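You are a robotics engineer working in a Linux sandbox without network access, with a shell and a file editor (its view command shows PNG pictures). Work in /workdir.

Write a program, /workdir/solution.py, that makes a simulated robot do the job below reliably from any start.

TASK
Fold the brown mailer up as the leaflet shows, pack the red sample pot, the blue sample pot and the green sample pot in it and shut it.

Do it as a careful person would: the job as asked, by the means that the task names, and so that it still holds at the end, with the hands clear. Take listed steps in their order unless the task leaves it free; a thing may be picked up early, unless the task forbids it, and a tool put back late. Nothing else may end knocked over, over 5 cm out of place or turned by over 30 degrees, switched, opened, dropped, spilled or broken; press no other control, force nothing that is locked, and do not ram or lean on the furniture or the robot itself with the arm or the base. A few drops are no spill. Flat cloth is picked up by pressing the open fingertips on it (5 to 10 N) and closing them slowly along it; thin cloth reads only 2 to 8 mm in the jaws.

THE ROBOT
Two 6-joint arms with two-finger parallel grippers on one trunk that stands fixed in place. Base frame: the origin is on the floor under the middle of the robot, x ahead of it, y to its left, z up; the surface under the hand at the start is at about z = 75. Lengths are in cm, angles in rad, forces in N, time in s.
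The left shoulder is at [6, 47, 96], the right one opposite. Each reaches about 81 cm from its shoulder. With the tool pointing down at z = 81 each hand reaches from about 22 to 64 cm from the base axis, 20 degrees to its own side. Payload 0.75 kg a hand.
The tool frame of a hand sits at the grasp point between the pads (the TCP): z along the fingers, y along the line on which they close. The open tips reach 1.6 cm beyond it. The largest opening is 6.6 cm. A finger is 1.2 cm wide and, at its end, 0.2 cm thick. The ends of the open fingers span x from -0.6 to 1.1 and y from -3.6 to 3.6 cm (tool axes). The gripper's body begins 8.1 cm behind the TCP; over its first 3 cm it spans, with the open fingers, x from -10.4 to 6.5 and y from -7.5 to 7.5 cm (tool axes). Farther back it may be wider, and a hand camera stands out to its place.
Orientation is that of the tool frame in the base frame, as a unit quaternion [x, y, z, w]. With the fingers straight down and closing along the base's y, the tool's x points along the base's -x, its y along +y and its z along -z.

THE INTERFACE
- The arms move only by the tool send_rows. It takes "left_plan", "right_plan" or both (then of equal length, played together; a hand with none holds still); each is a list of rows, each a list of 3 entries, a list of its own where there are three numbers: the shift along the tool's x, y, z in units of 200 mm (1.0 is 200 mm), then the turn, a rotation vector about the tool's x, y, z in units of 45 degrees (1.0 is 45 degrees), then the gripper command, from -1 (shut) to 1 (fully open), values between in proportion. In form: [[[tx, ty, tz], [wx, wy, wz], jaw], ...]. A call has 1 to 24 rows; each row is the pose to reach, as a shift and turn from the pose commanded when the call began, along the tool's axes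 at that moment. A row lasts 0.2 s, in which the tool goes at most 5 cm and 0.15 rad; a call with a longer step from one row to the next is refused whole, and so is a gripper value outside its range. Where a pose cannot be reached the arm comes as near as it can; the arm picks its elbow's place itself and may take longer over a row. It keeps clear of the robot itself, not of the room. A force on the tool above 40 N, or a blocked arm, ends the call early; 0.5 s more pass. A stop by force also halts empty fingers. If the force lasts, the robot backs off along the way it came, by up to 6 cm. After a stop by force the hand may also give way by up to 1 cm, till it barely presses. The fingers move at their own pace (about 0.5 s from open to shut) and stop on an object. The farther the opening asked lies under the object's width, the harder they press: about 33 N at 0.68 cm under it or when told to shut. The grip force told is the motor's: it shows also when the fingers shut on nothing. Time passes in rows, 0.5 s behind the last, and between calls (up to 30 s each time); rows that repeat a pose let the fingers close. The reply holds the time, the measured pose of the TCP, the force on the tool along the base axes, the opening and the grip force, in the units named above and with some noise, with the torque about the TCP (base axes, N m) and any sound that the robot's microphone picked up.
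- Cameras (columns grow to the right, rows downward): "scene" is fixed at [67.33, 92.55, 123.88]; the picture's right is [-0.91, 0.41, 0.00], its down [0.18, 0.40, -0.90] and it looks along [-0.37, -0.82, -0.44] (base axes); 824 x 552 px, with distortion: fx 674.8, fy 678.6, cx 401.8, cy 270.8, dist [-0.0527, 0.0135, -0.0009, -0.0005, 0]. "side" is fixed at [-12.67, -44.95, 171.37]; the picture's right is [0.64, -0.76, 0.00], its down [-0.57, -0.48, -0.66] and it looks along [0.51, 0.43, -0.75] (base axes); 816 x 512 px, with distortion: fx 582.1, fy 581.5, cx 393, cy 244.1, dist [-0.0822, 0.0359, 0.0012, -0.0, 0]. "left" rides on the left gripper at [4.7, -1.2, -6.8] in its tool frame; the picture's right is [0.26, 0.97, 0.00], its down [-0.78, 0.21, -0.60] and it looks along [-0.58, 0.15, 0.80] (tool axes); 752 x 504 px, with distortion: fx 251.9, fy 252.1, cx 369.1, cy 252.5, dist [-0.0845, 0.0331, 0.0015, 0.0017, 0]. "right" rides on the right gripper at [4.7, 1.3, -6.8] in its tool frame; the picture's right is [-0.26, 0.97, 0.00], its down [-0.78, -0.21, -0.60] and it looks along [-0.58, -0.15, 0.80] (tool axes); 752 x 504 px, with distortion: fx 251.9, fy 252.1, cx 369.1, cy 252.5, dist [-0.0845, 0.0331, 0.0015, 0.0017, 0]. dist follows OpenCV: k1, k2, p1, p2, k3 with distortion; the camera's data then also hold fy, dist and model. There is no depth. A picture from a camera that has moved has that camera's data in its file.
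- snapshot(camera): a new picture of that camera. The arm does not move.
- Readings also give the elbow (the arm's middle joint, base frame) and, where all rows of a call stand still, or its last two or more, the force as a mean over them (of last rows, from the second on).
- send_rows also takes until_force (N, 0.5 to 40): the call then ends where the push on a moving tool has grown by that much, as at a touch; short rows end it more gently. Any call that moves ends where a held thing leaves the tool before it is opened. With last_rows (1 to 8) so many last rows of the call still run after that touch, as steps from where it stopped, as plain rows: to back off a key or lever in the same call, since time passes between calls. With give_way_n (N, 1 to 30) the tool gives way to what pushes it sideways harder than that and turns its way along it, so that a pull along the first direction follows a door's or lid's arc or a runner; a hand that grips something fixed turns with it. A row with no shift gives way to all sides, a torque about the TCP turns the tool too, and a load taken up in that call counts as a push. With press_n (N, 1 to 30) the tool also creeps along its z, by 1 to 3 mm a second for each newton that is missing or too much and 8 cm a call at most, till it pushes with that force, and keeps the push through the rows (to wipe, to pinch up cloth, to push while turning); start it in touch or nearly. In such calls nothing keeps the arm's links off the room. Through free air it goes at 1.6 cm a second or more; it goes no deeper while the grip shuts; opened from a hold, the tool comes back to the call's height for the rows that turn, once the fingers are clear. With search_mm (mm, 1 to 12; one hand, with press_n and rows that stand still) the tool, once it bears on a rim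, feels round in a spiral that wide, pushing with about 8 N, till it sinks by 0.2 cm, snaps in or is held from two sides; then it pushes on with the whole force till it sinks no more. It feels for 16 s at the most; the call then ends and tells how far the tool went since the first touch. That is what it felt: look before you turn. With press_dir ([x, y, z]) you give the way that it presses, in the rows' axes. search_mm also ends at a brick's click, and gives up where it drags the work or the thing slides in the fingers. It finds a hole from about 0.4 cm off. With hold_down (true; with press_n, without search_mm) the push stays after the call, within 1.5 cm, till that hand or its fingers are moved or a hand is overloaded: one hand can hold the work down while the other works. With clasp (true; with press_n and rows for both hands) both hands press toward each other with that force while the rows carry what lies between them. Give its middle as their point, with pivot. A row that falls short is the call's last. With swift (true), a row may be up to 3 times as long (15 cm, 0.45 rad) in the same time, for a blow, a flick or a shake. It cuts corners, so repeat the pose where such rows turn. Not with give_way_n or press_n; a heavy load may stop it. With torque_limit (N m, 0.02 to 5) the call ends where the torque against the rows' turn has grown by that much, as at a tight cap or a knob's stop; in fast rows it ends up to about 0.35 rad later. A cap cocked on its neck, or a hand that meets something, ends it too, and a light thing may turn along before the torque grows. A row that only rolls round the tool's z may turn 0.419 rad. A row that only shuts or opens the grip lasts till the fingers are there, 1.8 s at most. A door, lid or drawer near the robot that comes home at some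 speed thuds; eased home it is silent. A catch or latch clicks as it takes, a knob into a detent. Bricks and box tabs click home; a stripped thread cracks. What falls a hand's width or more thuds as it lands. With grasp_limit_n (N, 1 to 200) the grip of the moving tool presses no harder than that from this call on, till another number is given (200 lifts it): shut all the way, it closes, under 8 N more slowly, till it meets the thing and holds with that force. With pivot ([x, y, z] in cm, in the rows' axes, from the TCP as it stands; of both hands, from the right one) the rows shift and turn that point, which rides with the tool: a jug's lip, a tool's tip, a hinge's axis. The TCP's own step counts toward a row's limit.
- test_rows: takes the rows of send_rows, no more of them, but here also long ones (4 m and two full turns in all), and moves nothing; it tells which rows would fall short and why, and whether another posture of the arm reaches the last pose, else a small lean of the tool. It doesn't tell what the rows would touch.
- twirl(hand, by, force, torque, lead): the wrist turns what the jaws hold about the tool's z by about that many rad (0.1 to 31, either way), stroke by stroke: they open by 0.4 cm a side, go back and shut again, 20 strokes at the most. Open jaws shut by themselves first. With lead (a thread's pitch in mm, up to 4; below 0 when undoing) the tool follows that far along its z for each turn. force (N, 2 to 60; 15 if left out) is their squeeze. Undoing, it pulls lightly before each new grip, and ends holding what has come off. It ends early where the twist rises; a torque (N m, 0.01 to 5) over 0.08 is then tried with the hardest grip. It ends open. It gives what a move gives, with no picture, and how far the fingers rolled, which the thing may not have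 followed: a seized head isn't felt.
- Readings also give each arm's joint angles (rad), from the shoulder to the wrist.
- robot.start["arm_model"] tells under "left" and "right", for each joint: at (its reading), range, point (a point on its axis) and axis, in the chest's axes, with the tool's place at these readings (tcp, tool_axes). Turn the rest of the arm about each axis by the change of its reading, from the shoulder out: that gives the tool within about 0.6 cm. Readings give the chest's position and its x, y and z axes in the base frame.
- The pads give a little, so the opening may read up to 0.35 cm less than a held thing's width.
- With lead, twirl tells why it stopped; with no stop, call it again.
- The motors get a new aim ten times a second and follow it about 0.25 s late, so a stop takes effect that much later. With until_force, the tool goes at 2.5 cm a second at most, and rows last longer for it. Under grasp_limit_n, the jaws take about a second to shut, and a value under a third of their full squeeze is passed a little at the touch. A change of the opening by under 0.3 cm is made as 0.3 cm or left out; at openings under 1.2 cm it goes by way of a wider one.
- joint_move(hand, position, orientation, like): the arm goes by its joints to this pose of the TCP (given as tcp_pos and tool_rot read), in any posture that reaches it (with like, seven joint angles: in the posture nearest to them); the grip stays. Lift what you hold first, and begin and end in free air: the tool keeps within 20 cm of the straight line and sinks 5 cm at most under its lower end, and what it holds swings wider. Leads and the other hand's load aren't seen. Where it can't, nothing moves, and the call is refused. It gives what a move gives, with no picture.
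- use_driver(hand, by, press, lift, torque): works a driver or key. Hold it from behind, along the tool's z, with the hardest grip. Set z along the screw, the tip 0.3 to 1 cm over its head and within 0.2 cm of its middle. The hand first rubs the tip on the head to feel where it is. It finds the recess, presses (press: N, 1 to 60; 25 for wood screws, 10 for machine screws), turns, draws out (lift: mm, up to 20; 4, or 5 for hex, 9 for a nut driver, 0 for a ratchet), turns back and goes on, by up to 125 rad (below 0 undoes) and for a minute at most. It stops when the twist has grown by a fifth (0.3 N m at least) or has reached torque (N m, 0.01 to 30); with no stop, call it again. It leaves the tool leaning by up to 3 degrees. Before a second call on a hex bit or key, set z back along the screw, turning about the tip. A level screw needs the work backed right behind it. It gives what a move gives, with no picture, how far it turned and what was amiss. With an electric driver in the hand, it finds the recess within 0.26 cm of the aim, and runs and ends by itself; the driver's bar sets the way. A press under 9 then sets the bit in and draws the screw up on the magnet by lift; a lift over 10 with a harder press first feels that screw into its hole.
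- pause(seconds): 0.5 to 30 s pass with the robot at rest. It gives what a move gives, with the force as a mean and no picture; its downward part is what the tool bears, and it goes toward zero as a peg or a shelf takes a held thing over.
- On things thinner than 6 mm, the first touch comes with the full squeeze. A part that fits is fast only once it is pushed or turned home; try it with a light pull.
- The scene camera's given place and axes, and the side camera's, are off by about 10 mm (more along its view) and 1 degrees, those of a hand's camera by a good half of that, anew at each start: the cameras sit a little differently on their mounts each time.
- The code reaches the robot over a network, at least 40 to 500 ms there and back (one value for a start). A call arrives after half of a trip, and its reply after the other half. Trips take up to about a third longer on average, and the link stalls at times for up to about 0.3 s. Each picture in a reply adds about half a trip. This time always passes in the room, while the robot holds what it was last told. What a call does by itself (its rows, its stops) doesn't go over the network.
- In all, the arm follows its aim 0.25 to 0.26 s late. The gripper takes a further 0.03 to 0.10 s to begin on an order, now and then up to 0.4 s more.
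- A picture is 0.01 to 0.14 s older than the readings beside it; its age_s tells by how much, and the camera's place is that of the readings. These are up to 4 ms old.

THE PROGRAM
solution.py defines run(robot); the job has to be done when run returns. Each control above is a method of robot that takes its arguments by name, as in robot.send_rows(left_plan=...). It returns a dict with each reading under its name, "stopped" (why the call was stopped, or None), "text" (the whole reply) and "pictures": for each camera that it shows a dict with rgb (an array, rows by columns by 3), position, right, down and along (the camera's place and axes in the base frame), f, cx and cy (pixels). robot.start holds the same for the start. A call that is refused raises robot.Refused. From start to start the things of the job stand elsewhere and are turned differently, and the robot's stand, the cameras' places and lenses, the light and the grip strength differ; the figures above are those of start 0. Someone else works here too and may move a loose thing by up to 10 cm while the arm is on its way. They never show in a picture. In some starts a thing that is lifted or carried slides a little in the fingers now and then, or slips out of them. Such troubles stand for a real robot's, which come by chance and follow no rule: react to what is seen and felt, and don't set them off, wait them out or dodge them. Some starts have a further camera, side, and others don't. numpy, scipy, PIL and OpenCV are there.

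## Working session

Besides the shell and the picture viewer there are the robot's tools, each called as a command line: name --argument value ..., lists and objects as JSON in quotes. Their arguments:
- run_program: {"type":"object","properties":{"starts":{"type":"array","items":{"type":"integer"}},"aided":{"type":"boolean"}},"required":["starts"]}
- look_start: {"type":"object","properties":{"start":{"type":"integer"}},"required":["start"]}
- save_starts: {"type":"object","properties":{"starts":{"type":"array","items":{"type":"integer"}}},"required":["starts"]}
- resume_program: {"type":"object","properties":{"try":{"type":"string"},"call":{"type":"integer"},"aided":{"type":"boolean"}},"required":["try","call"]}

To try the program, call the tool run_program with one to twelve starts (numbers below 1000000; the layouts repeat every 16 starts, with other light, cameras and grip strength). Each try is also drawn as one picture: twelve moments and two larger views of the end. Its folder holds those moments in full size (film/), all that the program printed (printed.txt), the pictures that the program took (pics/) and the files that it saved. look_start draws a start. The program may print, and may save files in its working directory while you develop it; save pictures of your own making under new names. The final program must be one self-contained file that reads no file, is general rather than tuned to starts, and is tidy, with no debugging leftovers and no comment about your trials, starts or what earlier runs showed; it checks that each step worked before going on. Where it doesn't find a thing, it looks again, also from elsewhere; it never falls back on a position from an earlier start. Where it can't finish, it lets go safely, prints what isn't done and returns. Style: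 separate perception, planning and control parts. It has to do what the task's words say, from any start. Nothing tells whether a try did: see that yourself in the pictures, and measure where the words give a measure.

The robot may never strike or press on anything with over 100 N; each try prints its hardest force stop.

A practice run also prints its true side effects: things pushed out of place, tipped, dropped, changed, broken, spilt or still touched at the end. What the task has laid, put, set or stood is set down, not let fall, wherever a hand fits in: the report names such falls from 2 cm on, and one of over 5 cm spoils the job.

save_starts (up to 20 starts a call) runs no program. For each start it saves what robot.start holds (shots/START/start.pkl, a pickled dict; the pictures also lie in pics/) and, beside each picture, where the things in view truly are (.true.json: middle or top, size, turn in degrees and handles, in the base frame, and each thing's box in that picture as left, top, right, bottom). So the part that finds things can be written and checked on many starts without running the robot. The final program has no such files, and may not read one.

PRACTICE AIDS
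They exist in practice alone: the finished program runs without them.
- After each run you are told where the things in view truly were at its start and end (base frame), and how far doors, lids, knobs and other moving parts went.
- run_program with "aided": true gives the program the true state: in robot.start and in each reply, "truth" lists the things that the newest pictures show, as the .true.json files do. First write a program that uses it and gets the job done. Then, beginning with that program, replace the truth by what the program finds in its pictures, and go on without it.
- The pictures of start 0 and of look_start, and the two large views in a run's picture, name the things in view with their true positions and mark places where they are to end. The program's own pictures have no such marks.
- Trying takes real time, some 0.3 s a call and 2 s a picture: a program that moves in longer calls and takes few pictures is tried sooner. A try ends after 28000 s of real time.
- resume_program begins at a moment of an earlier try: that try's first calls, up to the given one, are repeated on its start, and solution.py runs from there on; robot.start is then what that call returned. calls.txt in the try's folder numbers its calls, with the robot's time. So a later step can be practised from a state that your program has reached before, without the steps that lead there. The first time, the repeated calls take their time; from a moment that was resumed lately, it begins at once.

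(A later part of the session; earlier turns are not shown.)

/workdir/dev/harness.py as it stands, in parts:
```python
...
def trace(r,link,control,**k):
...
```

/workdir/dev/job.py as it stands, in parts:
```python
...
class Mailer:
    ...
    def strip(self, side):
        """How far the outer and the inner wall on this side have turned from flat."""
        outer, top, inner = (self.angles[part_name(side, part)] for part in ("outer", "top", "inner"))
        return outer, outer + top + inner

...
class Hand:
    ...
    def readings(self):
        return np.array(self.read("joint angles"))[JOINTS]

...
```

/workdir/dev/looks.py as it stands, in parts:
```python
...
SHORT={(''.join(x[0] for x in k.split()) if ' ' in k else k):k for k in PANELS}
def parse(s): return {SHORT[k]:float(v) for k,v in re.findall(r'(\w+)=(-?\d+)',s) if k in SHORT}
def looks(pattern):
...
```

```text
start 67: the program ran to its end; ended at 1322 s after 780 calls; force stops 0; side effects: none; picture: runs/075_start67/film.png
truly, at the start (base frame, cm): brown mailer middle [41.7, 22.1, 75.1], turned -90.0 degrees; red sample pot middle [27.2, -13.0, 77.2], turned -84.0 degrees; brown mailer inside top [42.1, 22.1, 75.3], turned -90.0 degrees; blue sample pot middle [34.6, -12.2, 77.2], turned -84.0 degrees; green sample pot middle [42.1, -11.4, 77.2], turned -84.0 degrees; brown mailer front wall middle [32.7, 22.1, 75.1], turned to 0.0 degrees (shut 90.0, open 0.0); sample board middle [34.6, -12.2, 75.2], turned -84.0 degrees; brown mailer right front ear middle [32.8, 10.4, 75.1], turned to -0.0 degrees (shut 90.0, open 0.0); brown mailer right outer wall middle [41.7, 9.6, 75.1], turned to -0.0 degrees (shut 90.0, open 0.0); brown mailer left front ear middle [32.7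, 33.7, 75.1], turned to -0.0 degrees (shut 90.0, open 0.0); brown mailer back wall middle [50.7, 22.1, 75.1], turned to -0.0 degrees (shut 90.0, open 0.0); brown mailer left outer wall middle [41.6, 34.6, 75.1], turned to -0.0 degrees (shut 90.0, open 0.0); brown mailer right wall top middle [41.7, 6.1, 75.1], turned to 0.0 degrees (shut 90.0, open 0.0); brown mailer right back ear middle [50.6, 10.5, 75.1], turned to 0.0 degrees (shut 90.0, open 0.0); brown mailer left wall top middle [41.6, 38.1, 75.1], turned to 0.0 degrees (shut 90.0, open 0.0); brown mailer right inner wall middle [41.7, 2.7, 75.1], turned to 0.0 degrees (shut 90.0, open 0.0)
truly, at the end (base frame, cm): brown mailer middle [37.5, 15.5, 75.1], turned -86.0 degrees; red sample pot middle [27.2, -13.0, 77.2], turned -84.0 degrees; brown mailer inside top [37.9, 15.5, 75.3], turned -86.0 degrees; blue sample pot middle [34.6, -12.2, 77.2], turned -84.0 degrees; green sample pot middle [42.1, -11.4, 77.2], turned -84.0 degrees; brown mailer left lid wing middle [42.5, 26.4, 87.3], turned to -0.5 degrees (shut 90.0, open 0.0); sample board middle [34.6, -12.2, 75.2], turned -84.0 degrees; brown mailer left wall top middle [36.8, 24.5, 81.5], turned to 82.2 degrees (shut 90.0, open 0.0); brown mailer left front ear middle [33.5, 24.2, 78.2], turned to 89.8 degrees (shut 90.0, open 0.0); brown mailer left outer wall middle [36.8, 24.8, 78.3], turned to 89.6 degrees (shut 90.0, open 0.0); brown mailer left inner wall middle [36.9, 24.1, 78.4], turned to 97.1 degrees (shut 90.0, open 0.0); spray bottle trigger middle [48.0, -45.8, 97.5], turned to -0.0 degrees (shut 0.0, open 20.0); brown mailer left back ear middle [40.1, 24.7, 78.2], turned to 89.8 degrees (shut 90.0, open 0.0); brown mailer right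 lid wing middle [44.2, 5.4, 87.3], turned to -0.5 degrees (shut 90.0, open 0.0); brown mailer tuck flap middle [43.3, 15.9, 95.7], turned to -0.0 degrees (shut 90.0, open 0.0); old toothbrush middle [48.0, -31.0, 75.8], turned -86.0 degrees
truly, parts that move: brown mailer front wall turns from 90 (shut) to 0 (open) degrees: 0 at the start, 0 to 149.7 on the way, 89.5 at the end; brown mailer right front ear turns from 90 (shut) to 0 (open) degrees: -0 at the start, -34 to 159.2 on the way, 89.5 at the end; brown mailer right outer wall turns from 90 (shut) to 0 (open) degrees: -0 at the start, -14.4 to 90.5 on the way, 89.6 at the end; brown mailer left front ear turns from 90 (shut) to 0 (open) degrees: -0 at the start, -30.3 to 160.4 on the way, 89.8 at the end; brown mailer back wall turns from 90 (shut) to 0 (open) degrees: -0 at the start, -0.1 to 149.7 on the way, 90.2 at the end; brown mailer left outer wall turns from 90 (shut) to 0 (open) degrees: -0 at the start, -0 to 90.5 on the way, 89.6 at the end; brown mailer right wall top turns from 90 (shut) to 0 (open) degrees: 0 at the start, -0.7 to 98.3 on the way, 81.9 at the end; brown mailer right back ear turns from 90 (shut) to 0 (open) degrees: 0 at the start, -35.4 to 163.2 on the way, 89.5 at the end

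start 69: the program ran to its end; ended at 1622 s after 888 calls; force stops 0; side effects: none; picture: runs/075_start69/film.png
truly, at the start (base frame, cm): brown mailer middle [30.9, 19.9, 75.1], turned -92.0 degrees; red sample pot middle [28.1, -14.1, 77.2], turned -91.0 degrees; brown mailer inside top [31.3, 19.9, 75.3], turned -92.0 degrees; blue sample pot middle [35.6, -14.1, 77.2], turned -91.0 degrees; green sample pot middle [43.1, -14.2, 77.2], turned -91.0 degrees; brown mailer back wall middle [39.9, 19.6, 75.1], turned to -0.0 degrees (shut 90.0, open 0.0); brown mailer left back ear middle [40.2, 31.2, 75.1], turned to 0.0 degrees (shut 90.0, open 0.0); brown mailer lid middle [48.8, 19.3, 75.1], turned to -0.0 degrees (shut 90.0, open 0.0); sample board middle [35.6, -14.1, 75.2], turned -91.0 degrees; brown mailer left lid wing middle [49.3, 29.8, 75.1], turned to 0.0 degrees (shut 90.0, open 0.0); brown mailer left outer wall middle [31.3, 32.4, 75.1], turned to -0.0 degrees (shut 90.0, open 0.0); brown mailer right back ear middle [39.4, 8.0, 75.1], turned to 0.0 degrees (shut 90.0, open 0.0); brown mailer right inner wall middle [30.2, 0.5, 75.1], turned to 0.0 degrees (shut 90.0, open 0.0); brown mailer right lid wing middle [48.5, 8.7, 75.1], turned to 0.0 degrees (shut 90.0, open 0.0); brown mailer left wall top middle [31.5, 35.9, 75.1], turned to 0.0 degrees (shut 90.0, open 0.0); brown mailer right outer wall middle [30.4, 7.4, 75.1], turned to -0.0 degrees (shut 90.0, open 0.0)
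truly, at the end (base frame, cm): brown mailer middle [37.9, 12.8, 75.1], turned -93.0 degrees; red sample pot middle [28.1, -14.1, 77.2], turned -91.0 degrees; brown mailer inside top [38.3, 12.8, 75.3], turned -93.0 degrees; blue sample pot middle [35.6, -14.1, 77.2], turned -91.0 degrees; green sample pot middle [43.1, -14.2, 77.2], turned -91.0 degrees; sample board middle [35.6, -14.1, 75.2], turned -91.0 degrees; brown mailer right lid wing middle [43.3, 2.0, 87.3], turned to 0.6 degrees (shut 90.0, open 0.0); brown mailer left lid wing middle [44.3, 23.0, 87.3], turned to -0.0 degrees (shut 90.0, open 0.0); brown mailer left wall top middle [38.4, 21.8, 81.5], turned to 84.5 degrees (shut 90.0, open 0.0); spray bottle trigger middle [48.0, -45.8, 97.5], turned to -0.0 degrees (shut 0.0, open 20.0); brown mailer right wall top middle [37.5, 3.8, 81.5], turned to 80.8 degrees (shut 90.0, open 0.0); brown mailer left front ear middle [35.1, 22.0, 78.2], turned to 89.5 degrees (shut 90.0, open 0.0); brown mailer left outer wall middle [38.4, 22.2, 78.3], turned to 89.6 degrees (shut 90.0, open 0.0); brown mailer right front ear middle [34.2, 4.0, 78.2], turned to 89.5 degrees (shut 90.0, open 0.0); brown mailer left inner wall middle [38.4, 21.4, 78.4], turned to 94.8 degrees (shut 90.0, open 0.0); brown mailer right outer wall middle [37.5, 3.5, 78.3], turned to 89.6 degrees (shut 90.0, open 0.0)
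truly, parts that move: brown mailer back wall turns from 90 (shut) to 0 (open) degrees: -0 at the start, -0.2 to 104.5 on the way, 90.1 at the end; brown mailer left back ear turns from 90 (shut) to 0 (open) degrees: 0 at the start, -31.4 to 165.2 on the way, 89.5 at the end; brown mailer lid turns from 90 (shut) to 0 (open) degrees: -0 at the start, -5.4 to 1.5 on the way, 0 at the end; brown mailer left lid wing turns from 90 (shut) to 0 (open) degrees: 0 at the start, -0.1 to 0.1 on the way, -0 at the end; brown mailer left outer wall turns from 90 (shut) to 0 (open) degrees: -0 at the start, -0 to 90.5 on the way, 89.6 at the end; brown mailer right back ear turns from 90 (shut) to 0 (open) degrees: 0 at the start, -35.2 to 157.2 on the way, 89.5 at the end; brown mailer right inner wall turns from 90 (shut) to 0 (open) degrees: 0 at the start, -0.2 to 109.1 on the way, 98.5 at the end; brown mailer right lid wing turns from 90 (shut) to 0 (open) degrees: 0 at the start, 0 to 1.5 on the way, 0.6 at the end

start 71: the program ran to its end; ended at 1555 s after 849 calls; force stops 0; side effects: none; picture: runs/075_start71/film.png
truly, at the start (base frame, cm): brown mailer middle [40.5, 14.2, 75.1], turned -54.0 degrees; red sample pot middle [38.6, -16.9, 77.2], turned 146.0 degrees; brown mailer inside top [40.8, 14.5, 75.3], turned -54.0 degrees; blue sample pot middle [34.4, -23.1, 77.2], turned 146.0 degrees; green sample pot middle [30.2, -29.3, 77.2], turned 146.0 degrees; brown mailer front wall middle [33.2, 8.9, 75.1], turned to 0.0 degrees (shut 90.0, open 0.0); brown mailer right front ear middle [40.1, -0.4, 75.1], turned to -0.0 degrees (shut 90.0, open 0.0); brown mailer left front ear middle [26.4, 18.4, 75.1], turned to -0.0 degrees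 (shut 90.0, open 0.0); brown mailer right outer wall middle [47.8, 4.1, 75.1], turned to -0.0 degrees (shut 90.0, open 0.0); brown mailer right wall top middle [49.9, 1.3, 75.1], turned to 0.0 degrees (shut 90.0, open 0.0); brown mailer left outer wall middle [33.1, 24.3, 75.1], turned to -0.0 degrees (shut 90.0, open 0.0); spray bottle trigger middle [48.0, -50.8, 97.5], turned to -0.0 degrees (shut 0.0, open 20.0); brown mailer back wall middle [47.8, 19.6, 75.1], turned to -0.0 degrees (shut 90.0, open 0.0); sample board middle [34.4, -23.1, 75.2], turned 146.0 degrees; brown mailer right inner wall middle [51.9, -1.5, 75.1], turned to 0.0 degrees (shut 90.0, open 0.0); brown mailer left wall top middle [31.0, 27.1, 75.1], turned to 0.0 degrees (shut 90.0, open 0.0)
truly, at the end (base frame, cm): brown mailer middle [36.9, 17.0, 75.1], turned -84.0 degrees; red sample pot middle [33.6, 0.4, 76.7], turned 146.0 degrees; brown mailer inside top [37.3, 17.1, 75.3], turned -84.0 degrees; blue sample pot middle [34.4, -23.1, 77.2], turned 146.0 degrees; green sample pot middle [30.2, -29.3, 77.2], turned 146.0 degrees; brown mailer left lid wing middle [41.6, 28.1, 87.3], turned to -0.1 degrees (shut 90.0, open 0.0); sample board middle [34.4, -23.1, 75.2], turned 146.0 degrees; brown mailer left wall top middle [35.9, 26.0, 81.5], turned to 82.3 degrees (shut 90.0, open 0.0); brown mailer left front ear middle [32.6, 25.6, 78.2], turned to 89.5 degrees (shut 90.0, open 0.0); brown mailer left outer wall middle [35.8, 26.3, 78.3], turned to 89.6 degrees (shut 90.0, open 0.0); brown mailer left inner wall middle [35.9, 25.6, 78.4], turned to 97.0 degrees (shut 90.0, open 0.0); brown mailer left back ear middle [39.1, 26.3, 78.2], turned to 89.5 degrees (shut 90.0, open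 0.0); brown mailer tuck flap middle [42.8, 17.7, 95.7], turned to -0.0 degrees (shut 90.0, open 0.0); brown mailer right lid wing middle [43.9, 7.2, 87.3], turned to 0.0 degrees (shut 90.0, open 0.0); brown mailer lid middle [42.7, 17.7, 87.2], turned to -0.2 degrees (shut 90.0, open 0.0); brown mailer right wall top middle [37.9, 8.1, 81.5], turned to 81.1 degrees (shut 90.0, open 0.0)
truly, parts that move: brown mailer front wall turns from 90 (shut) to 0 (open) degrees: 0 at the start, -0.1 to 149.5 on the way, 90.1 at the end; brown mailer right front ear turns from 90 (shut) to 0 (open) degrees: -0 at the start, -32.9 to 162.7 on the way, 89.5 at the end; brown mailer left front ear turns from 90 (shut) to 0 (open) degrees: -0 at the start, -30.4 to 160.2 on the way, 89.5 at the end; brown mailer right outer wall turns from 90 (shut) to 0 (open) degrees: -0 at the start, -14.3 to 90.6 on the way, 89.6 at the end; brown mailer right wall top turns from 90 (shut) to 0 (open) degrees: 0 at the start, -0.8 to 98 on the way, 81.1 at the end; brown mailer left outer wall turns from 90 (shut) to 0 (open) degrees: -0 at the start, -0.1 to 90.4 on the way, 89.6 at the end; spray bottle trigger turns from 0 (shut) to 20 (open) degrees: -0 at the start, -0 to -0 on the way, -0 at the end; brown mailer back wall turns from 90 (shut) to 0 (open) degrees: -0 at the start, -0.1 to 149.6 on the way, 90 at the end

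start 72: the program ran to its end; ended at 1345 s after 811 calls; force stops 4, the hardest at 52 N; side effects: none; picture: runs/075_start72/film.png
truly, at the start (base frame, cm): brown mailer middle [41.7, 24.4, 75.1], turned -51.0 degrees; red sample pot middle [28.3, 0.1, 77.2], turned -95.0 degrees; brown mailer inside top [42.0, 24.7, 75.3], turned -51.0 degrees; blue sample pot middle [35.7, -0.6, 77.2], turned -95.0 degrees; green sample pot middle [43.2, -1.3, 77.2], turned -95.0 degrees; sample board middle [35.7, -0.6, 75.2], turned -95.0 degrees; brown mailer left back ear middle [41.2, 39.1, 75.1], turned to 0.0 degrees (shut 90.0, open 0.0); brown mailer right front ear middle [42.1, 9.8, 75.1], turned to -0.0 degrees (shut 90.0, open 0.0); brown mailer back wall middle [48.7, 30.1, 75.1], turned to -0.0 degrees (shut 90.0, open 0.0); brown mailer left lid wing middle [49.0, 44.0, 75.1], turned to 0.0 degrees (shut 90.0, open 0.0); brown mailer left outer wall middle [33.8, 34.1, 75.1], turned to -0.0 degrees (shut 90.0, open 0.0); brown mailer lid middle [55.6, 35.8, 75.1], turned to -0.0 degrees (shut 90.0, open 0.0); brown mailer left wall top middle [31.6, 36.8, 75.1], turned to 0.0 degrees (shut 90.0, open 0.0); brown mailer left inner wall middle [29.4, 39.5, 75.1], turned to 0.0 degrees (shut 90.0, open 0.0); brown mailer front wall middle [34.7, 18.7, 75.1], turned to 0.0 degrees (shut 90.0, open 0.0); brown mailer right wall top middle [51.8, 12.0, 75.1], turned to 0.0 degrees (shut 90.0, open 0.0)
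truly, at the end (base frame, cm): brown mailer middle [37.0, 14.1, 75.1], turned -92.0 degrees; red sample pot middle [28.3, -3.9, 77.2], turned -91.0 degrees; brown mailer inside top [37.4, 14.1, 75.3], turned -92.0 degrees; blue sample pot middle [35.6, -2.5, 77.2], turned -96.0 degrees; green sample pot middle [43.1, -2.1, 77.2], turned -95.0 degrees; spray bottle trigger middle [48.0, -35.8, 97.5], turned to -0.0 degrees (shut 0.0, open 20.0); brown mailer left wall top middle [37.6, 27.5, 80.2], turned to 52.9 degrees (shut 90.0, open 0.0); brown mailer left inner wall middle [37.4, 24.7, 82.0], turned to 51.3 degrees (shut 90.0, open 0.0); brown mailer left lid wing middle [44.3, 24.3, 87.2], turned to 0.5 degrees (shut 90.0, open 0.0); brown mailer left outer wall middle [37.5, 25.5, 77.5], turned to 48.4 degrees (shut 90.0, open 0.0); brown mailer right wall top middle [36.5, 0.0, 79.6], turned to 50.5 degrees (shut 90.0, open 0.0); brown mailer left front ear middle [34.1, 23.2, 78.2], turned to 89.6 degrees (shut 90.0, open 0.0); brown mailer right lid wing middle [43.4, 3.3, 87.2], turned to 0.0 degrees (shut 90.0, open 0.0); brown mailer right inner wall middle [36.6, 2.8, 81.3], turned to 63.8 degrees (shut 90.0, open 0.0); old toothbrush middle [48.0, -21.0, 75.8], turned -86.0 degrees; sample board middle [35.5, -1.8, 75.2], turned -95.0 degrees
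truly, parts that move: brown mailer left back ear turns from 90 (shut) to 0 (open) degrees: 0 at the start, -31.5 to 162.1 on the way, 86.9 at the end; brown mailer right front ear turns from 90 (shut) to 0 (open) degrees: -0 at the start, -33.1 to 159.4 on the way, 90.9 at the end; brown mailer back wall turns from 90 (shut) to 0 (open) degrees: -0 at the start, -0.2 to 95.5 on the way, 85.7 at the end; brown mailer left lid wing turns from 90 (shut) to 0 (open) degrees: 0 at the start, 0 to 1 on the way, 0.5 at the end; brown mailer left outer wall turns from 90 (shut) to 0 (open) degrees: -0 at the start, -0 to 90.6 on the way, 48.4 at the end; brown mailer lid turns from 90 (shut) to 0 (open) degrees: -0 at the start, -0.6 to 0.9 on the way, -0.4 at the end; brown mailer left wall top turns from 90 (shut) to 0 (open) degrees: 0 at the start, 0 to 91.5 on the way, 52.9 at the end; brown mailer left inner wall turns from 90 (shut) to 0 (open) degrees: 0 at the start, 0 to 91 on the way, 51.3 at the end

start 74: the program ran to its end; ended at 1839 s after 951 calls; force stops 0; side effects: none; picture: runs/075_start74/film.png
truly, at the start (base frame, cm): brown mailer middle [26.6, 32.2, 75.1], turned -101.0 degrees; red sample pot middle [33.6, -3.0, 77.2], turned 175.0 degrees; brown mailer inside top [27.0, 32.1, 75.3], turned -101.0 degrees; blue sample pot middle [33.0, -10.4, 77.2], turned 175.0 degrees; green sample pot middle [32.4, -17.9, 77.2], turned 175.0 degrees; brown mailer left back ear middle [37.6, 41.8, 75.1], turned to 0.0 degrees (shut 90.0, open 0.0); brown mailer left outer wall middle [29.0, 44.4, 75.1], turned to -0.0 degrees (shut 90.0, open 0.0); brown mailer left lid wing middle [46.3, 39.0, 75.1], turned to 0.0 degrees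 (shut 90.0, open 0.0); brown mailer left wall top middle [29.7, 47.9, 75.1], turned to 0.0 degrees (shut 90.0, open 0.0); brown mailer back wall middle [35.5, 30.4, 75.1], turned to -0.0 degrees (shut 90.0, open 0.0); brown mailer left inner wall middle [30.4, 51.2, 75.1], turned to 0.0 degrees (shut 90.0, open 0.0); brown mailer lid middle [44.2, 28.7, 75.1], turned to -0.0 degrees (shut 90.0, open 0.0); sample board middle [33.0, -10.4, 75.2], turned 175.0 degrees; brown mailer left front ear middle [20.1, 45.3, 75.1], turned to -0.0 degrees (shut 90.0, open 0.0); brown mailer front wall middle [17.7, 33.9, 75.1], turned to 0.0 degrees (shut 90.0, open 0.0); brown mailer tuck flap middle [52.5, 27.0, 75.1], turned to -0.0 degrees (shut 90.0, open 0.0)
truly, at the end (base frame, cm): brown mailer middle [36.7, 16.9, 75.1], turned -81.0 degrees; red sample pot middle [40.0, 13.7, 77.0], turned -160.0 degrees; blue sample pot middle [38.8, 20.4, 77.0], turned -102.0 degrees; green sample pot middle [35.5, 16.4, 77.0], turned -161.0 degrees; spray bottle trigger middle [43.0, -40.8, 97.5], turned to -0.0 degrees (shut 0.0, open 20.0); brown mailer left wall top middle [35.3, 25.9, 81.5], turned to 81.7 degrees (shut 90.0, open 0.0); sample board middle [32.9, -12.0, 75.2], turned 175.0 degrees; brown mailer left outer wall middle [35.3, 26.2, 78.3], turned to 89.6 degrees (shut 90.0, open 0.0); brown mailer left front ear middle [32.1, 25.4, 78.2], turned to 89.5 degrees (shut 90.0, open 0.0); brown mailer left inner wall middle [35.4, 25.5, 78.4], turned to 97.6 degrees (shut 90.0, open 0.0); brown mailer left lid wing middle [35.6, 24.5, 78.9], turned to 103.1 degrees (shut 90.0, open 0.0); brown mailer left back ear middle [38.5, 26.3, 78.1], turned to 89.5 degrees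 (shut 90.0, open 0.0); old toothbrush middle [43.0, -26.0, 75.8], turned -86.0 degrees; spray bottle middle [46.5, -42.0, 88.5], turned -20.0 degrees; brown mailer lid middle [36.7, 16.9, 81.2], turned to 91.1 degrees (shut 90.0, open 0.0); brown mailer right wall top middle [38.0, 8.0, 81.5], turned to 81.3 degrees (shut 90.0, open 0.0)
truly, parts that move: brown mailer left back ear turns from 90 (shut) to 0 (open) degrees: 0 at the start, -31.2 to 159.9 on the way, 89.5 at the end; brown mailer left outer wall turns from 90 (shut) to 0 (open) degrees: -0 at the start, -0 to 90.5 on the way, 89.6 at the end; brown mailer left lid wing turns from 90 (shut) to 0 (open) degrees: 0 at the start, -16.9 to 172 on the way, 103.1 at the end; brown mailer left wall top turns from 90 (shut) to 0 (open) degrees: 0 at the start, 0 to 98.3 on the way, 81.7 at the end; brown mailer back wall turns from 90 (shut) to 0 (open) degrees: -0 at the start, -0.1 to 149.7 on the way, 91.2 at the end; brown mailer left inner wall turns from 90 (shut) to 0 (open) degrees: 0 at the start, 0 to 109.5 on the way, 97.6 at the end; brown mailer lid turns from 90 (shut) to 0 (open) degrees: -0 at the start, -2.4 to 91.1 on the way, 91.1 at the end; brown mailer left front ear turns from 90 (shut) to 0 (open) degrees: -0 at the start, -31.1 to 162.7 on the way, 89.5 at the end

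start 75: the program ran to its end; ended at 1055 s after 653 calls; force stops 0; side effects: none; picture: runs/075_start75/film.png
truly, at the start (base frame, cm): brown mailer middle [36.1, 9.7, 75.1], turned -80.0 degrees; red sample pot middle [37.0, -18.7, 77.2], turned -85.0 degrees; brown mailer inside top [36.5, 9.7, 75.3], turned -80.0 degrees; blue sample pot middle [44.4, -18.1, 77.2], turned -85.0 degrees; green sample pot middle [51.9, -17.4, 77.2], turned -85.0 degrees; sample board middle [44.4, -18.1, 75.2], turned -85.0 degrees; brown mailer front wall middle [27.2, 8.1, 75.1], turned to 0.0 degrees (shut 90.0, open 0.0); brown mailer left outer wall middle [34.0, 22.0, 75.1], turned to -0.0 degrees (shut 90.0, open 0.0); brown mailer back wall middle [45.1, 11.2, 75.1], turned to -0.0 degrees (shut 90.0, open 0.0); old toothbrush middle [48.0, -36.0, 75.8], turned -86.0 degrees; brown mailer left front ear middle [25.4, 19.6, 75.1], turned to -0.0 degrees (shut 90.0, open 0.0); brown mailer right inner wall middle [39.4, -9.4, 75.1], turned to 0.0 degrees (shut 90.0, open 0.0); brown mailer left wall top middle [33.4, 25.4, 75.1], turned to 0.0 degrees (shut 90.0, open 0.0); brown mailer left back ear middle [42.9, 22.7, 75.1], turned to 0.0 degrees (shut 90.0, open 0.0); brown mailer right outer wall middle [38.3, -2.6, 75.1], turned to -0.0 degrees (shut 90.0, open 0.0); spray bottle trigger middle [48.1, -50.7, 97.5], turned to -0.0 degrees (shut 0.0, open 20.0)
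truly, at the end (base frame, cm): brown mailer middle [38.9, 11.5, 75.1], turned -92.0 degrees; red sample pot middle [37.0, -18.7, 77.2], turned -85.0 degrees; brown mailer inside top [39.3, 11.5, 75.3], turned -92.0 degrees; blue sample pot middle [44.4, -18.1, 77.2], turned -85.0 degrees; green sample pot middle [51.9, -17.4, 77.2], turned -85.0 degrees; brown mailer right lid wing middle [44.3, 0.8, 87.3], turned to 0.9 degrees (shut 90.0, open 0.0); brown mailer left wall top middle [39.4, 24.7, 80.4], turned to 57.5 degrees (shut 90.0, open 0.0); brown mailer left inner wall middle [39.3, 21.9, 82.2], turned to 41.6 degrees (shut 90.0, open 0.0); sample board middle [44.4, -18.1, 75.2], turned -85.0 degrees; brown mailer left lid wing middle [45.1, 21.8, 87.3], turned to 0.4 degrees (shut 90.0, open 0.0); brown mailer right wall top middle [38.6, 2.5, 81.5], turned to 80.6 degrees (shut 90.0, open 0.0); brown mailer right front ear middle [35.3, 2.6, 78.2], turned to 89.5 degrees (shut 90.0, open 0.0); brown mailer left outer wall middle [39.3, 22.8, 77.6], turned to 50.7 degrees (shut 90.0, open 0.0); brown mailer left front ear middle [36.0, 20.7, 78.2], turned to 89.3 degrees (shut 90.0, open 0.0); brown mailer right outer wall middle [38.6, 2.2, 78.3], turned to 89.6 degrees (shut 90.0, open 0.0); brown mailer right inner wall middle [38.6, 2.9, 78.5], turned to 98.6 degrees (shut 90.0, open 0.0)
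truly, parts that move: brown mailer front wall turns from 90 (shut) to 0 (open) degrees: 0 at the start, 0 to 149.7 on the way, 90.3 at the end; brown mailer left outer wall turns from 90 (shut) to 0 (open) degrees: -0 at the start, -0.1 to 90.4 on the way, 50.7 at the end; brown mailer back wall turns from 90 (shut) to 0 (open) degrees: -0 at the start, -0.1 to 150.4 on the way, 90.3 at the end; brown mailer left front ear turns from 90 (shut) to 0 (open) degrees: -0 at the start, -31.9 to 158.2 on the way, 89.3 at the end; brown mailer right inner wall turns from 90 (shut) to 0 (open) degrees: 0 at the start, 0 to 109.4 on the way, 98.6 at the end; brown mailer left wall top turns from 90 (shut) to 0 (open) degrees: 0 at the start, 0 to 98.5 on the way, 57.5 at the end; brown mailer left back ear turns from 90 (shut) to 0 (open) degrees: 0 at the start, -31.2 to 156.8 on the way, 88.6 at the end; brown mailer right outer wall turns from 90 (shut) to 0 (open) degrees: -0 at the start, -12.9 to 90.8 on the way, 89.6 at the end

start 77: the program ran to its end; ended at 1354 s after 681 calls; force stops 5, the hardest at 49 N; side effects: none; picture: runs/075_start77/film.png
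truly, at the start (base frame, cm): brown mailer middle [28.3, 8.8, 75.1], turned -58.0 degrees; red sample pot middle [28.0, -35.4, 77.2], turned 16.0 degrees; brown mailer inside top [28.6, 9.0, 75.3], turned -58.0 degrees; blue sample pot middle [25.9, -28.2, 77.2], turned 16.0 degrees; green sample pot middle [23.8, -21.0, 77.2], turned 16.0 degrees; brown mailer right outer wall middle [35.0, -1.8, 75.1], turned to -0.0 degrees (shut 90.0, open 0.0); brown mailer right wall top middle [36.8, -4.7, 75.1], turned to 0.0 degrees (shut 90.0, open 0.0); brown mailer right back ear middle [42.0, 3.8, 75.1], turned to 0.0 degrees (shut 90.0, open 0.0); brown mailer right inner wall middle [38.7, -7.6, 75.1], turned to 0.0 degrees (shut 90.0, open 0.0); brown mailer right front ear middle [27.0, -5.8, 75.1], turned to -0.0 degrees (shut 90.0, open 0.0); brown mailer back wall middle [35.9, 13.7, 75.1], turned to -0.0 degrees (shut 90.0, open 0.0); sample board middle [25.9, -28.2, 75.2], turned 16.0 degrees; brown mailer front wall middle [20.7, 4.0, 75.1], turned to 0.0 degrees (shut 90.0, open 0.0); brown mailer right lid wing middle [49.1, 9.5, 75.1], turned to 0.0 degrees (shut 90.0, open 0.0); spray bottle trigger middle [43.0, -55.8, 97.5], turned to -0.0 degrees (shut 0.0, open 20.0); old toothbrush middle [43.0, -41.0, 75.8], turned -86.0 degrees
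truly, at the end (base frame, cm): brown mailer middle [40.6, 4.6, 75.1], turned -93.0 degrees; red sample pot middle [28.0, -35.4, 77.2], turned 16.0 degrees; brown mailer inside top [41.0, 4.5, 75.3], turned -93.0 degrees; blue sample pot middle [25.9, -28.2, 77.2], turned 16.0 degrees; green sample pot middle [23.8, -21.0, 77.2], turned 16.0 degrees; brown mailer right lid wing middle [46.5, -6.3, 87.3], turned to 0.9 degrees (shut 90.0, open 0.0); brown mailer right wall top middle [40.0, -9.2, 80.0], turned to 51.6 degrees (shut 90.0, open 0.0); brown mailer right inner wall middle [40.1, -6.3, 81.5], turned to 60.1 degrees (shut 90.0, open 0.0); sample board middle [25.9, -28.2, 75.2], turned 16.0 degrees; brown mailer right front ear middle [36.9, -4.1, 78.2], turned to 94.4 degrees (shut 90.0, open 0.0); brown mailer right outer wall middle [40.1, -7.0, 77.4], turned to 45.0 degrees (shut 90.0, open 0.0); brown mailer tuck flap middle [47.3, 4.3, 95.7], turned to -0.0 degrees (shut 90.0, open 0.0); brown mailer right back ear middle [43.6, -4.8, 78.3], turned to 84.1 degrees (shut 90.0, open 0.0); brown mailer lid middle [47.0, 4.3, 87.2], turned to -0.0 degrees (shut 90.0, open 0.0); brown mailer left inner wall middle [41.3, 18.9, 83.6], turned to 1.3 degrees (shut 90.0, open 0.0); brown mailer front wall middle [34.7, 4.8, 78.3], turned to 88.6 degrees (shut 90.0, open 0.0)
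truly, parts that move: brown mailer right outer wall turns from 90 (shut) to 0 (open) degrees: -0 at the start, -12.8 to 90.5 on the way, 45 at the end; brown mailer right wall top turns from 90 (shut) to 0 (open) degrees: 0 at the start, -0.8 to 98.4 on the way, 51.6 at the end; brown mailer right back ear turns from 90 (shut) to 0 (open) degrees: 0 at the start, -32.7 to 139.8 on the way, 84.1 at the end; brown mailer right inner wall turns from 90 (shut) to 0 (open) degrees: 0 at the start, 0 to 101.4 on the way, 60.1 at the end; brown mailer right front ear turns from 90 (shut) to 0 (open) degrees: -0 at the start, -31.5 to 160.6 on the way, 94.4 at the end; brown mailer back wall turns from 90 (shut) to 0 (open) degrees: -0 at the start, -0.2 to 149 on the way, 87.8 at the end; brown mailer front wall turns from 90 (shut) to 0 (open) degrees: 0 at the start, 0 to 149.1 on the way, 88.6 at the end; brown mailer right lid wing turns from 90 (shut) to 0 (open) degrees: 0 at the start, 0 to 2.4 on the way, 0.9 at the end
```

```bash
cd /workdir; cat > dev/lg.sh <<'E'
# lg.sh RUN_startS from-step [to-step]
grep -v "settle\|grip F\|^   TRUE\|PRESS\|pinched" runs/$1/log.txt | sed -n "/step$2 done/,/step${3:-99} done/p" | sed -e 's/m=.*| TRUE/T/' -e 's/, 75\.[0-9]\]/]/' -e 's/ (the readings.*//' -e 's/stopped in //' | cut -c1-${W:-170}
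E
for s in 64 65 66 67 69 71 72 74 75 77; do echo "#$s" $(grep "==" runs/075_start$s/log.txt | sed -e 's/.*t=//' -e 's/ cpu.*//' | tail -n +4| tr '\n' ' '); grep -A1 "Trouble\|WRONG\|HOOK\|FAILED\|not heard" runs/075_start$s/log.txt | grep -v "^--\|look#\|TRUE" | sed -e 's/ (the readings.*//' -e 's/stopped in //'| cut -c1-130; done
```

```text
#64 92 106 328 534 707 778 1054
Trouble: the right arm has no room for its path.
  !! [391] t=863 lock_side>lower_side>hold_at>move_to>take_hold>reach>begin
The right wall stands, but its tabs were not heard to click.
== step6 done: call 484 t=1054 cpu=30
Trouble: a move was stopped: row 3 (right hand): the force on the tool passed its limit at 47 N
  !! [556] t=1190 fold_ear>push_ear>check_hold>carry>settle>settle>change>change>follow>g>follow>play
Trouble: the pots are not all in sight.
  !! [592] t=1254 find_pots
Trouble: the pots are not all in sight.
  !! [619] t=1303 find_pots
FAILED <function steps.<locals>.stage.<locals>.f at 0x7eff3ef92840> Trouble('gave up') []
#65 87 94 319 492 579 627 845 937 992
  WRONG {'right top': (0, 80.3), 'right inner': (0, 99.0)}
== step6 done: call 429 t=845 cpu=4
Trouble: the left arm has no room for its path.
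  !! [594] t=1137 lock_side>roll_strip>reach>begin
Trouble: the left arm has no room for its path.
  !! [630] t=1193 lock_side>roll_strip>reach>begin
Trouble: the left arm has no room for its path.
  !! [668] t=1251 lock_side>roll_strip>reach>begin
FAILED <function steps.<locals>.stage.<locals>.f at 0x7f4bd70d6b60> Trouble('gave up') []
#66 69 75 217 381 500 555 768 853 903 1141 1239 1276 1315 1540 1604
Trouble: the left wall does not stay rolled in.
  !! [656] t=1091 lock_side
Trouble: the left wing is not between the fingers.
  !! [862] t=1403 fold_flaps>fold_wing
#67 75 82 251 422 552 606 807 900 950
  WRONG {'front': (30, 89.3), 'left front ear': (45, 5.9)}
== step3 done: call 204 t=422 cpu=13
Trouble: the left arm has no room for its path.
  !! [613] t=1083 lock_side>roll_strip>reach>begin
Trouble: the left arm has no room for its path.
  !! [650] t=1136 lock_side>roll_strip>reach>begin
Trouble: the left wall does not stay rolled in.
  !! [764] t=1300 lock_side
FAILED <function steps.<locals>.stage.<locals>.f at 0x7f1f9ae76980> Trouble('gave up') []
#69 90 97 262 448 594 646 881 980 1053
Trouble: the left wall does not stay rolled in.
  !! [658] t=1258 lock_side
Trouble: the left wall does not stay rolled in.
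  !! [763] t=1424 lock_side
Trouble: the left wall does not stay rolled in.
  !! [873] t=1598 lock_side
FAILED <function steps.<locals>.stage.<locals>.f at 0x7fe66b86a980> Trouble('gave up') []
#71 85 101 371 559 689 744 953 1041 1108 1369
  WRONG {'right top': (83, 80.7), 'right inner': (73, 98.6)}
== step6 done: call 498 t=953 cpu=4
Trouble: the left wall does not stay rolled in.
  !! [703] t=1307 lock_side
Trouble: the mailer has been moved.
  !! [792] t=1458 pack>put_pot
Trouble: the mailer has been moved.
  !! [815] t=1499 pack>put_pot
Trouble: the mailer has been moved.
  !! [844] t=1549 pack>put_pot
FAILED <function steps.<locals>.stage.<locals>.f at 0x7fd15b1a6a20> Trouble('gave up') []
#72 70 84 341 502 575 629 881 972 1070
  WRONG {'back': (92, 75.9)}
== step3 done: call 277 t=502 cpu=11
Trouble: a move was stopped: row 4 (right hand): the force on the tool passed its limit at 40 N
  !! [446] t=787 lock_side>press_strip>change>change>follow>g>follow>play
The right wall stands, but its tabs were not heard to click.
== step6 done: call 503 t=881 cpu=31
Trouble: a move was stopped: row 7 (right hand): the force on the tool passed its limit at 52 N
  !! [605] t=1034 fold_ear>push_ear>check_hold>carry>follow>g>follow>play
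Trouble: the left arm has no room for its path.
  !! [722] t=1219 lock_side>roll_strip>reach>begin
Trouble: a move was stopped: row 3 (right hand): the force on the tool passed its limit at 41 N
  !! [761] t=1276 lock_side>lower_side>hold_at>carry>shift>follow>g>follow>play
Trouble: a move was stopped: row 4 (right hand): the force on the tool passed its limit at 40 N
  !! [798] t=1329 lock_side>lower_side>hold_at>carry>shift>follow>g>follow>play
FAILED <function steps.<locals>.stage.<locals>.f at 0x7feb4e01e980> Trouble('gave up') []
#74 89 96 326 509 609 673 904 993 1047 1320 1383 1414 1503 1766 1838
Trouble: the left wall does not stay rolled in.
  !! [642] t=1254 lock_side
Trouble: the left wing is not between the fingers.
  !! [833] t=1595 fold_flaps>fold_wing
#75 76 82 227 385 452 498 672 750 794
  WRONG {'right top': (83, 80.2), 'right inner': (73, 99.0)}
== step6 done: call 391 t=672 cpu=4
Trouble: the left arm has no room for its path.
  !! [555] t=927 lock_side>roll_strip>reach>begin
Trouble: the left arm has no room for its path.
  !! [596] t=981 lock_side>roll_strip>reach>begin
Trouble: the left arm has no room for its path.
  !! [636] t=1034 lock_side>roll_strip>reach>begin
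FAILED <function steps.<locals>.stage.<locals>.f at 0x7f2aace0a980> Trouble('gave up') []
#77 101 112 340 530 612 663 936 1062 1156
The right wall stands, but its tabs were not heard to click.
== step6 done: call 453 t=936 cpu=4
Trouble: a move was stopped: row 5 (right hand): the force on the tool passed its limit at 47 N
  !! [554] t=1118 fold_ear>push_ear>check_hold>carry>follow>g>follow>play
Trouble: a move was stopped: row 3 (right hand): the force on the tool passed its limit at 40 N
  !! [630] t=1269 lock_side>lower_side>hold_at>carry>settle>settle>change>change>follow>g>follow>play
Trouble: a move was stopped: row 4 (right hand): the force on the tool passed its limit at 40 N
  !! [656] t=1313 lock_side>lower_side>hold_at>take_hold>reach>settle>settle>change>change>follow>g>follow>play
Trouble: a move was stopped: row 4 (right hand): the force on the tool passed its limit at 42 N
  !! [675] t=1346 lock_side>lower_side>hold_at>take_hold>reach>settle>settle>change>change>follow>g>follow>play
FAILED <function steps.<locals>.stage.<locals>.f at 0x7f49b7812980> Trouble('gave up') []
```

```bash
cd /workdir; cat dev/tr.sh; cat > dev/tr2.py <<'E'
"""tr2.py RUN from to keys : compact trace"""
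import sys,re
run,a,b=sys.argv[1],int(sys.argv[2]),int(sys.argv[3]); keys=sys.argv[4].split(',') if len(sys.argv)>4 else None; every=int(sys.argv[5]) if len(sys.argv)>5 else 1
for l in open(f'/workdir/runs/{run}/trace.txt'):
    n=int(l.split()[0])
    if a<=n<=b and (n-a)%every==0:
        head,tail=l.rstrip().split('|'); w=head.split(); name=w[1].split('<')[0][:7] if len(w[1])>1 else '-'
        head=head[head.index('[')-2:]; head=head.replace('-0.0','0').replace('0.0','0').replace('-0 ','0 ').replace(' p[0 0 0]','')
        A=dict(re.findall(r'(\w+)=(-?\d+)',tail)); pos=tail.split(' t')[0].replace(', ',' ').replace('.0 ',' ')+' t'+(re.search(r' t(\d+)',tail) or [0,'?'])[1]
        print(n,name,head.strip(),'|'+pos,*(A.get(k,'0') for k in keys or A))
E
grep -n "roll_strip" runs/075_start66/trace.txt | awk '{print $1}' | cut -d: -f2 | tr '\n' ' '; echo; python3 dev/tr2.py 075_start66 568 612 front,back,lfe,lbe,lo,lt,li
```

```text
# compact trace: sh dev/tr.sh RUN [from] [to]
awk -v a=${2:-0} -v b=${3:-99999} '$1>=a && $1<=b' /workdir/runs/$1*/trace.txt | sed -e 's/<[a-z_<>]* / /' -e 's/front=9[01] //' -e 's/lbe=[0-9] //' -e 's/lfe=[0-9] //' -e 's/-0\.0/0/g' -e 's/-0\([] ]\)/0\1/g' -e 's/, /,/' -e 's/ f\[[^]]*\]//' | cut -c1-170
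364 368 370 371 373 374 376 377 379 380 382 383 385 386 388 389 390 392 393 394 395 396 397 398 399 400 401 408 411 412 414 415 417 418 420 421 423 424 426 427 428 430 431 432 433 434 435 436 437 438 581 583 585 586 588 589 591 592 594 595 597 598 600 601 603 604 605 606 608 609 610 611 612 613 614 615 616 623 627 628 630 631 633 634 636 637 639 640 642 643 644 646 647 648 649 650 651 
568 carry r [-6.1 -3.2 3.5] e[0.2 0.2 0.7] w0.19 F30 f[2 2 -1] | [37.2 15.9] 1.0 t0 90 90 93 96 50 31 2
569 settle r [-6.1 -3.1 3.6] e[0.2 0.1 0.6] w0.19 F30 f[2 2 -2] | [37.2 15.9] 1.0 t0 90 90 93 96 50 31 2
570 settle r [-6.0 -3.2 3.6] e[0.1 0.2 0.6] w0.19 F30 f[4 6 -2] | [37.2 15.9] 1.0 t0 90 90 93 96 50 31 2
571 settle r [-5.8 -3.0 4.1] e[-0.1 0 0.1] w0.19 F30 f[6 11 -4] | [37.4 16.1] 0.0 t1 90 90 93 96 50 31 2
572 carry r [-5.9 -2.9 4.1] e[0 -0.1 -0.7] w0.19 F30 f[-1 0 1] | [37.4 16.2] 0.0 t1 90 90 93 96 50 31 2
573 settle r [-5.9 -2.9 3.9] e[0 -0.1 -0.5] w0.19 F30 f[0 0 1] | [37.4 16.2] 0.0 t1 90 90 93 96 50 31 2
574 settle r [-5.8 -2.8 3.9] e[-0.1 -0.2 -0.5] w0.19 F30 f[-5 -10 1] | [37.4 16.3] 1.0 t1 90 90 93 96 50 31 2
575 settle r [-6.0 -3.0 3.5] e[0.1 0 -0.1] w0.19 F30 f[1 2 5] | [37.3 16.2] 1.0 t1 90 90 93 96 50 31 2
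577 view_fr r [-6.0 -2.9 3.5] e[0.1 -0.1 -0.1] w0.19 F30 f[1 2 4] | [37.3 16.2] 1.0 t0 90 90 93 96 50 31 0
579 travel l [-2.8 16.8 22.4] e[-0.1 -0.1 -0.1] w1.38 F0 f[-3 -1 -0] | [37.3 16.2] 1.0 t0 90 90 93 96 50 31 0
581 reach l [0.7 17.0 9.0] e[-0.1 0 -0.2] w1.38 F0 f[2 0 4] | [37.2 16.1] 1.0 t0 90 90 93 96 50 31 0
582 settle l [0.6 17.0 8.9] e[0 0 -0.1] w1.38 F0 f[1 -1 3] | [37.2 16.1] 1.0 t0 90 90 93 96 50 31 0
583 insist l [0.6 15.6 9.0] e[0 -0.1 0] w1.38 F0 f[-4 4 1] | [37.2 16.1] 1.0 t0 90 90 93 96 56 34 2
585 insist l [0.6 13.8 9.6] e[0 0.1 0.1] w1.38 F0 f[-4 4 1] | [37.2 16.1] 1.0 t0 90 90 93 96 64 33 2
586 insist l [0.5 11.9 10.2] e[0.1 0.2 -0.1] p[0 -1 1] w1.38 F0 f[-4 4 0] | [37.2 16.1] 1.0 t0 90 90 93 96 70 34 2
588 insist l [0.5 10.7 10.1] e[0.1 0.1 0.1] p[0 -1 0] w2.46 F0 f[-6 4 0] | [37.2 16.1] 1.0 t0 90 90 93 96 77 36 3
589 insist l [0.5 9.3 10.1] e[0.1 0.2 0] p[0 -1 0] w3.32 F0 f[-5 4 0] | [37.2 16.1] 1.0 t0 90 90 93 96 86 37 3
591 insist l [0.5 8.1 9.6] e[0.1 0.2 0] p[0 -1 -0] w4.00 F0 f[-2 5 2] | [37.2 16.1] 1.0 t0 90 90 93 96 90 45 5
592 insist l [0.6 7.8 9.0] e[0 0.2 -0.1] p[0 0 -1] w4.56 F0 f[-5 4 3] | [37.2 16.1] 1.0 t0 90 90 93 96 90 54 8
594 insist l [0.7 7.6 8.1] e[-0.1 0.1 -0.1] p[0 0 -1] w5.16 F0 f[0 0 4] | [37.2 16.1] 1.0 t0 90 90 93 96 90 65 9
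595 insist l [0.5 7.5 6.9] e[0.1 0.1 0] p[0 0 -2] w5.45 F0 f[2 -2 4] | [37.2 16.1] 1.0 t0 90 90 93 96 90 78 10
597 insist l [0.6 7.6 5.8] e[0 0 0.1] p[0 0 -2] w5.45 F0 f[2 -1 5] | [37.2 16.1] 1.0 t0 90 90 93 96 90 94 10
598 insist l [0.7 7.7 4.9] e[-0.1 -0.1 0] p[0 1 -2] w4.67 F0 f[2 -2 5] | [37.2 16.1] 1.0 t0 90 90 93 94 88 99 21
600 insist l [0.7 8.0 4.0] e[-0.1 -0.2 0] p[0 1 -2] w4.05 F0 f[2 -4 6] | [37.2 16.1] 1.0 t0 90 90 92 92 89 98 38
601 insist l [0.8 8.2 3.4] e[-0.2 -0.1 -0.1] p[0 1 -1] w3.16 F1 f[1 -4 5] | [37.2 16.1] 1.0 t0 90 90 91 91 89 98 52
603 roll_st l [0.8 8.4 3.2] e[-0.2 -0.4 0] p[0 1 -1] w3.16 F1 f[1 -2 4] | [37.2 16.1] 1.0 t0 90 90 90 90 89 98 56
604 insist l [0.9 8.4 3.0] e[-0.3 0.1 -0.2] w1.89 F25 f[1 0 1] | [37.3 16.1] 1.0 t0 90 90 90 90 89 90 74
605 insist l [0.9 8.4 3.0] e[-0.3 0.1 -0.2] w1.89 F24 f[1 1 5] | [37.3 16.1] 1.0 t0 90 90 90 90 89 89 75
606 insist l [1.0 8.5 3.0] e[-0.2 0.4 -0.5] p[0 0 -0] w1.65 F26 f[1 -3 9] | [37.3 16.1] 1.0 t0 90 90 90 90 89 81 86
608 roll_st l [1.4 8.5 3.5] e[-0.5 0 -0.4] p[0 0 2] w0.84 F30 f[0 5 -8] | [37.6 15.9] -1.0 t1 90 90 90 90 90 71 109
609 squeeze l [1.5 8.6 3.5] e[-0.5 -0.1 -0.4] p[0 0 2] w0.89 F11 f[0 4 -7] | [37.7 15.9] -1.0 t1 90 90 90 90 90 71 109
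610 roll_st l [1.2 8.8 3.2] e[0.3 -0.2 0.2] p[0 0 -8] w0.89 F10 f[1 0 3] | [37.5 15.9] 0.0 t0 90 90 90 90 90 71 109
611 roll_st l [0.9 8.8 3.1] e[0.2 -0.1 0.2] p[0 0 -12] w0.92 F11 f[5 0 9] | [37.4 16.0] 1.0 t0 90 90 90 90 90 77 103
612 roll_st l [0.7 9.0 2.9] e[0.3 -0.1 0.1] p[0 0 -16] w0.92 F12 f[6 -2 11] | [37.2 16.1] 2.0 t0 90 90 90 90 90 80 100
```

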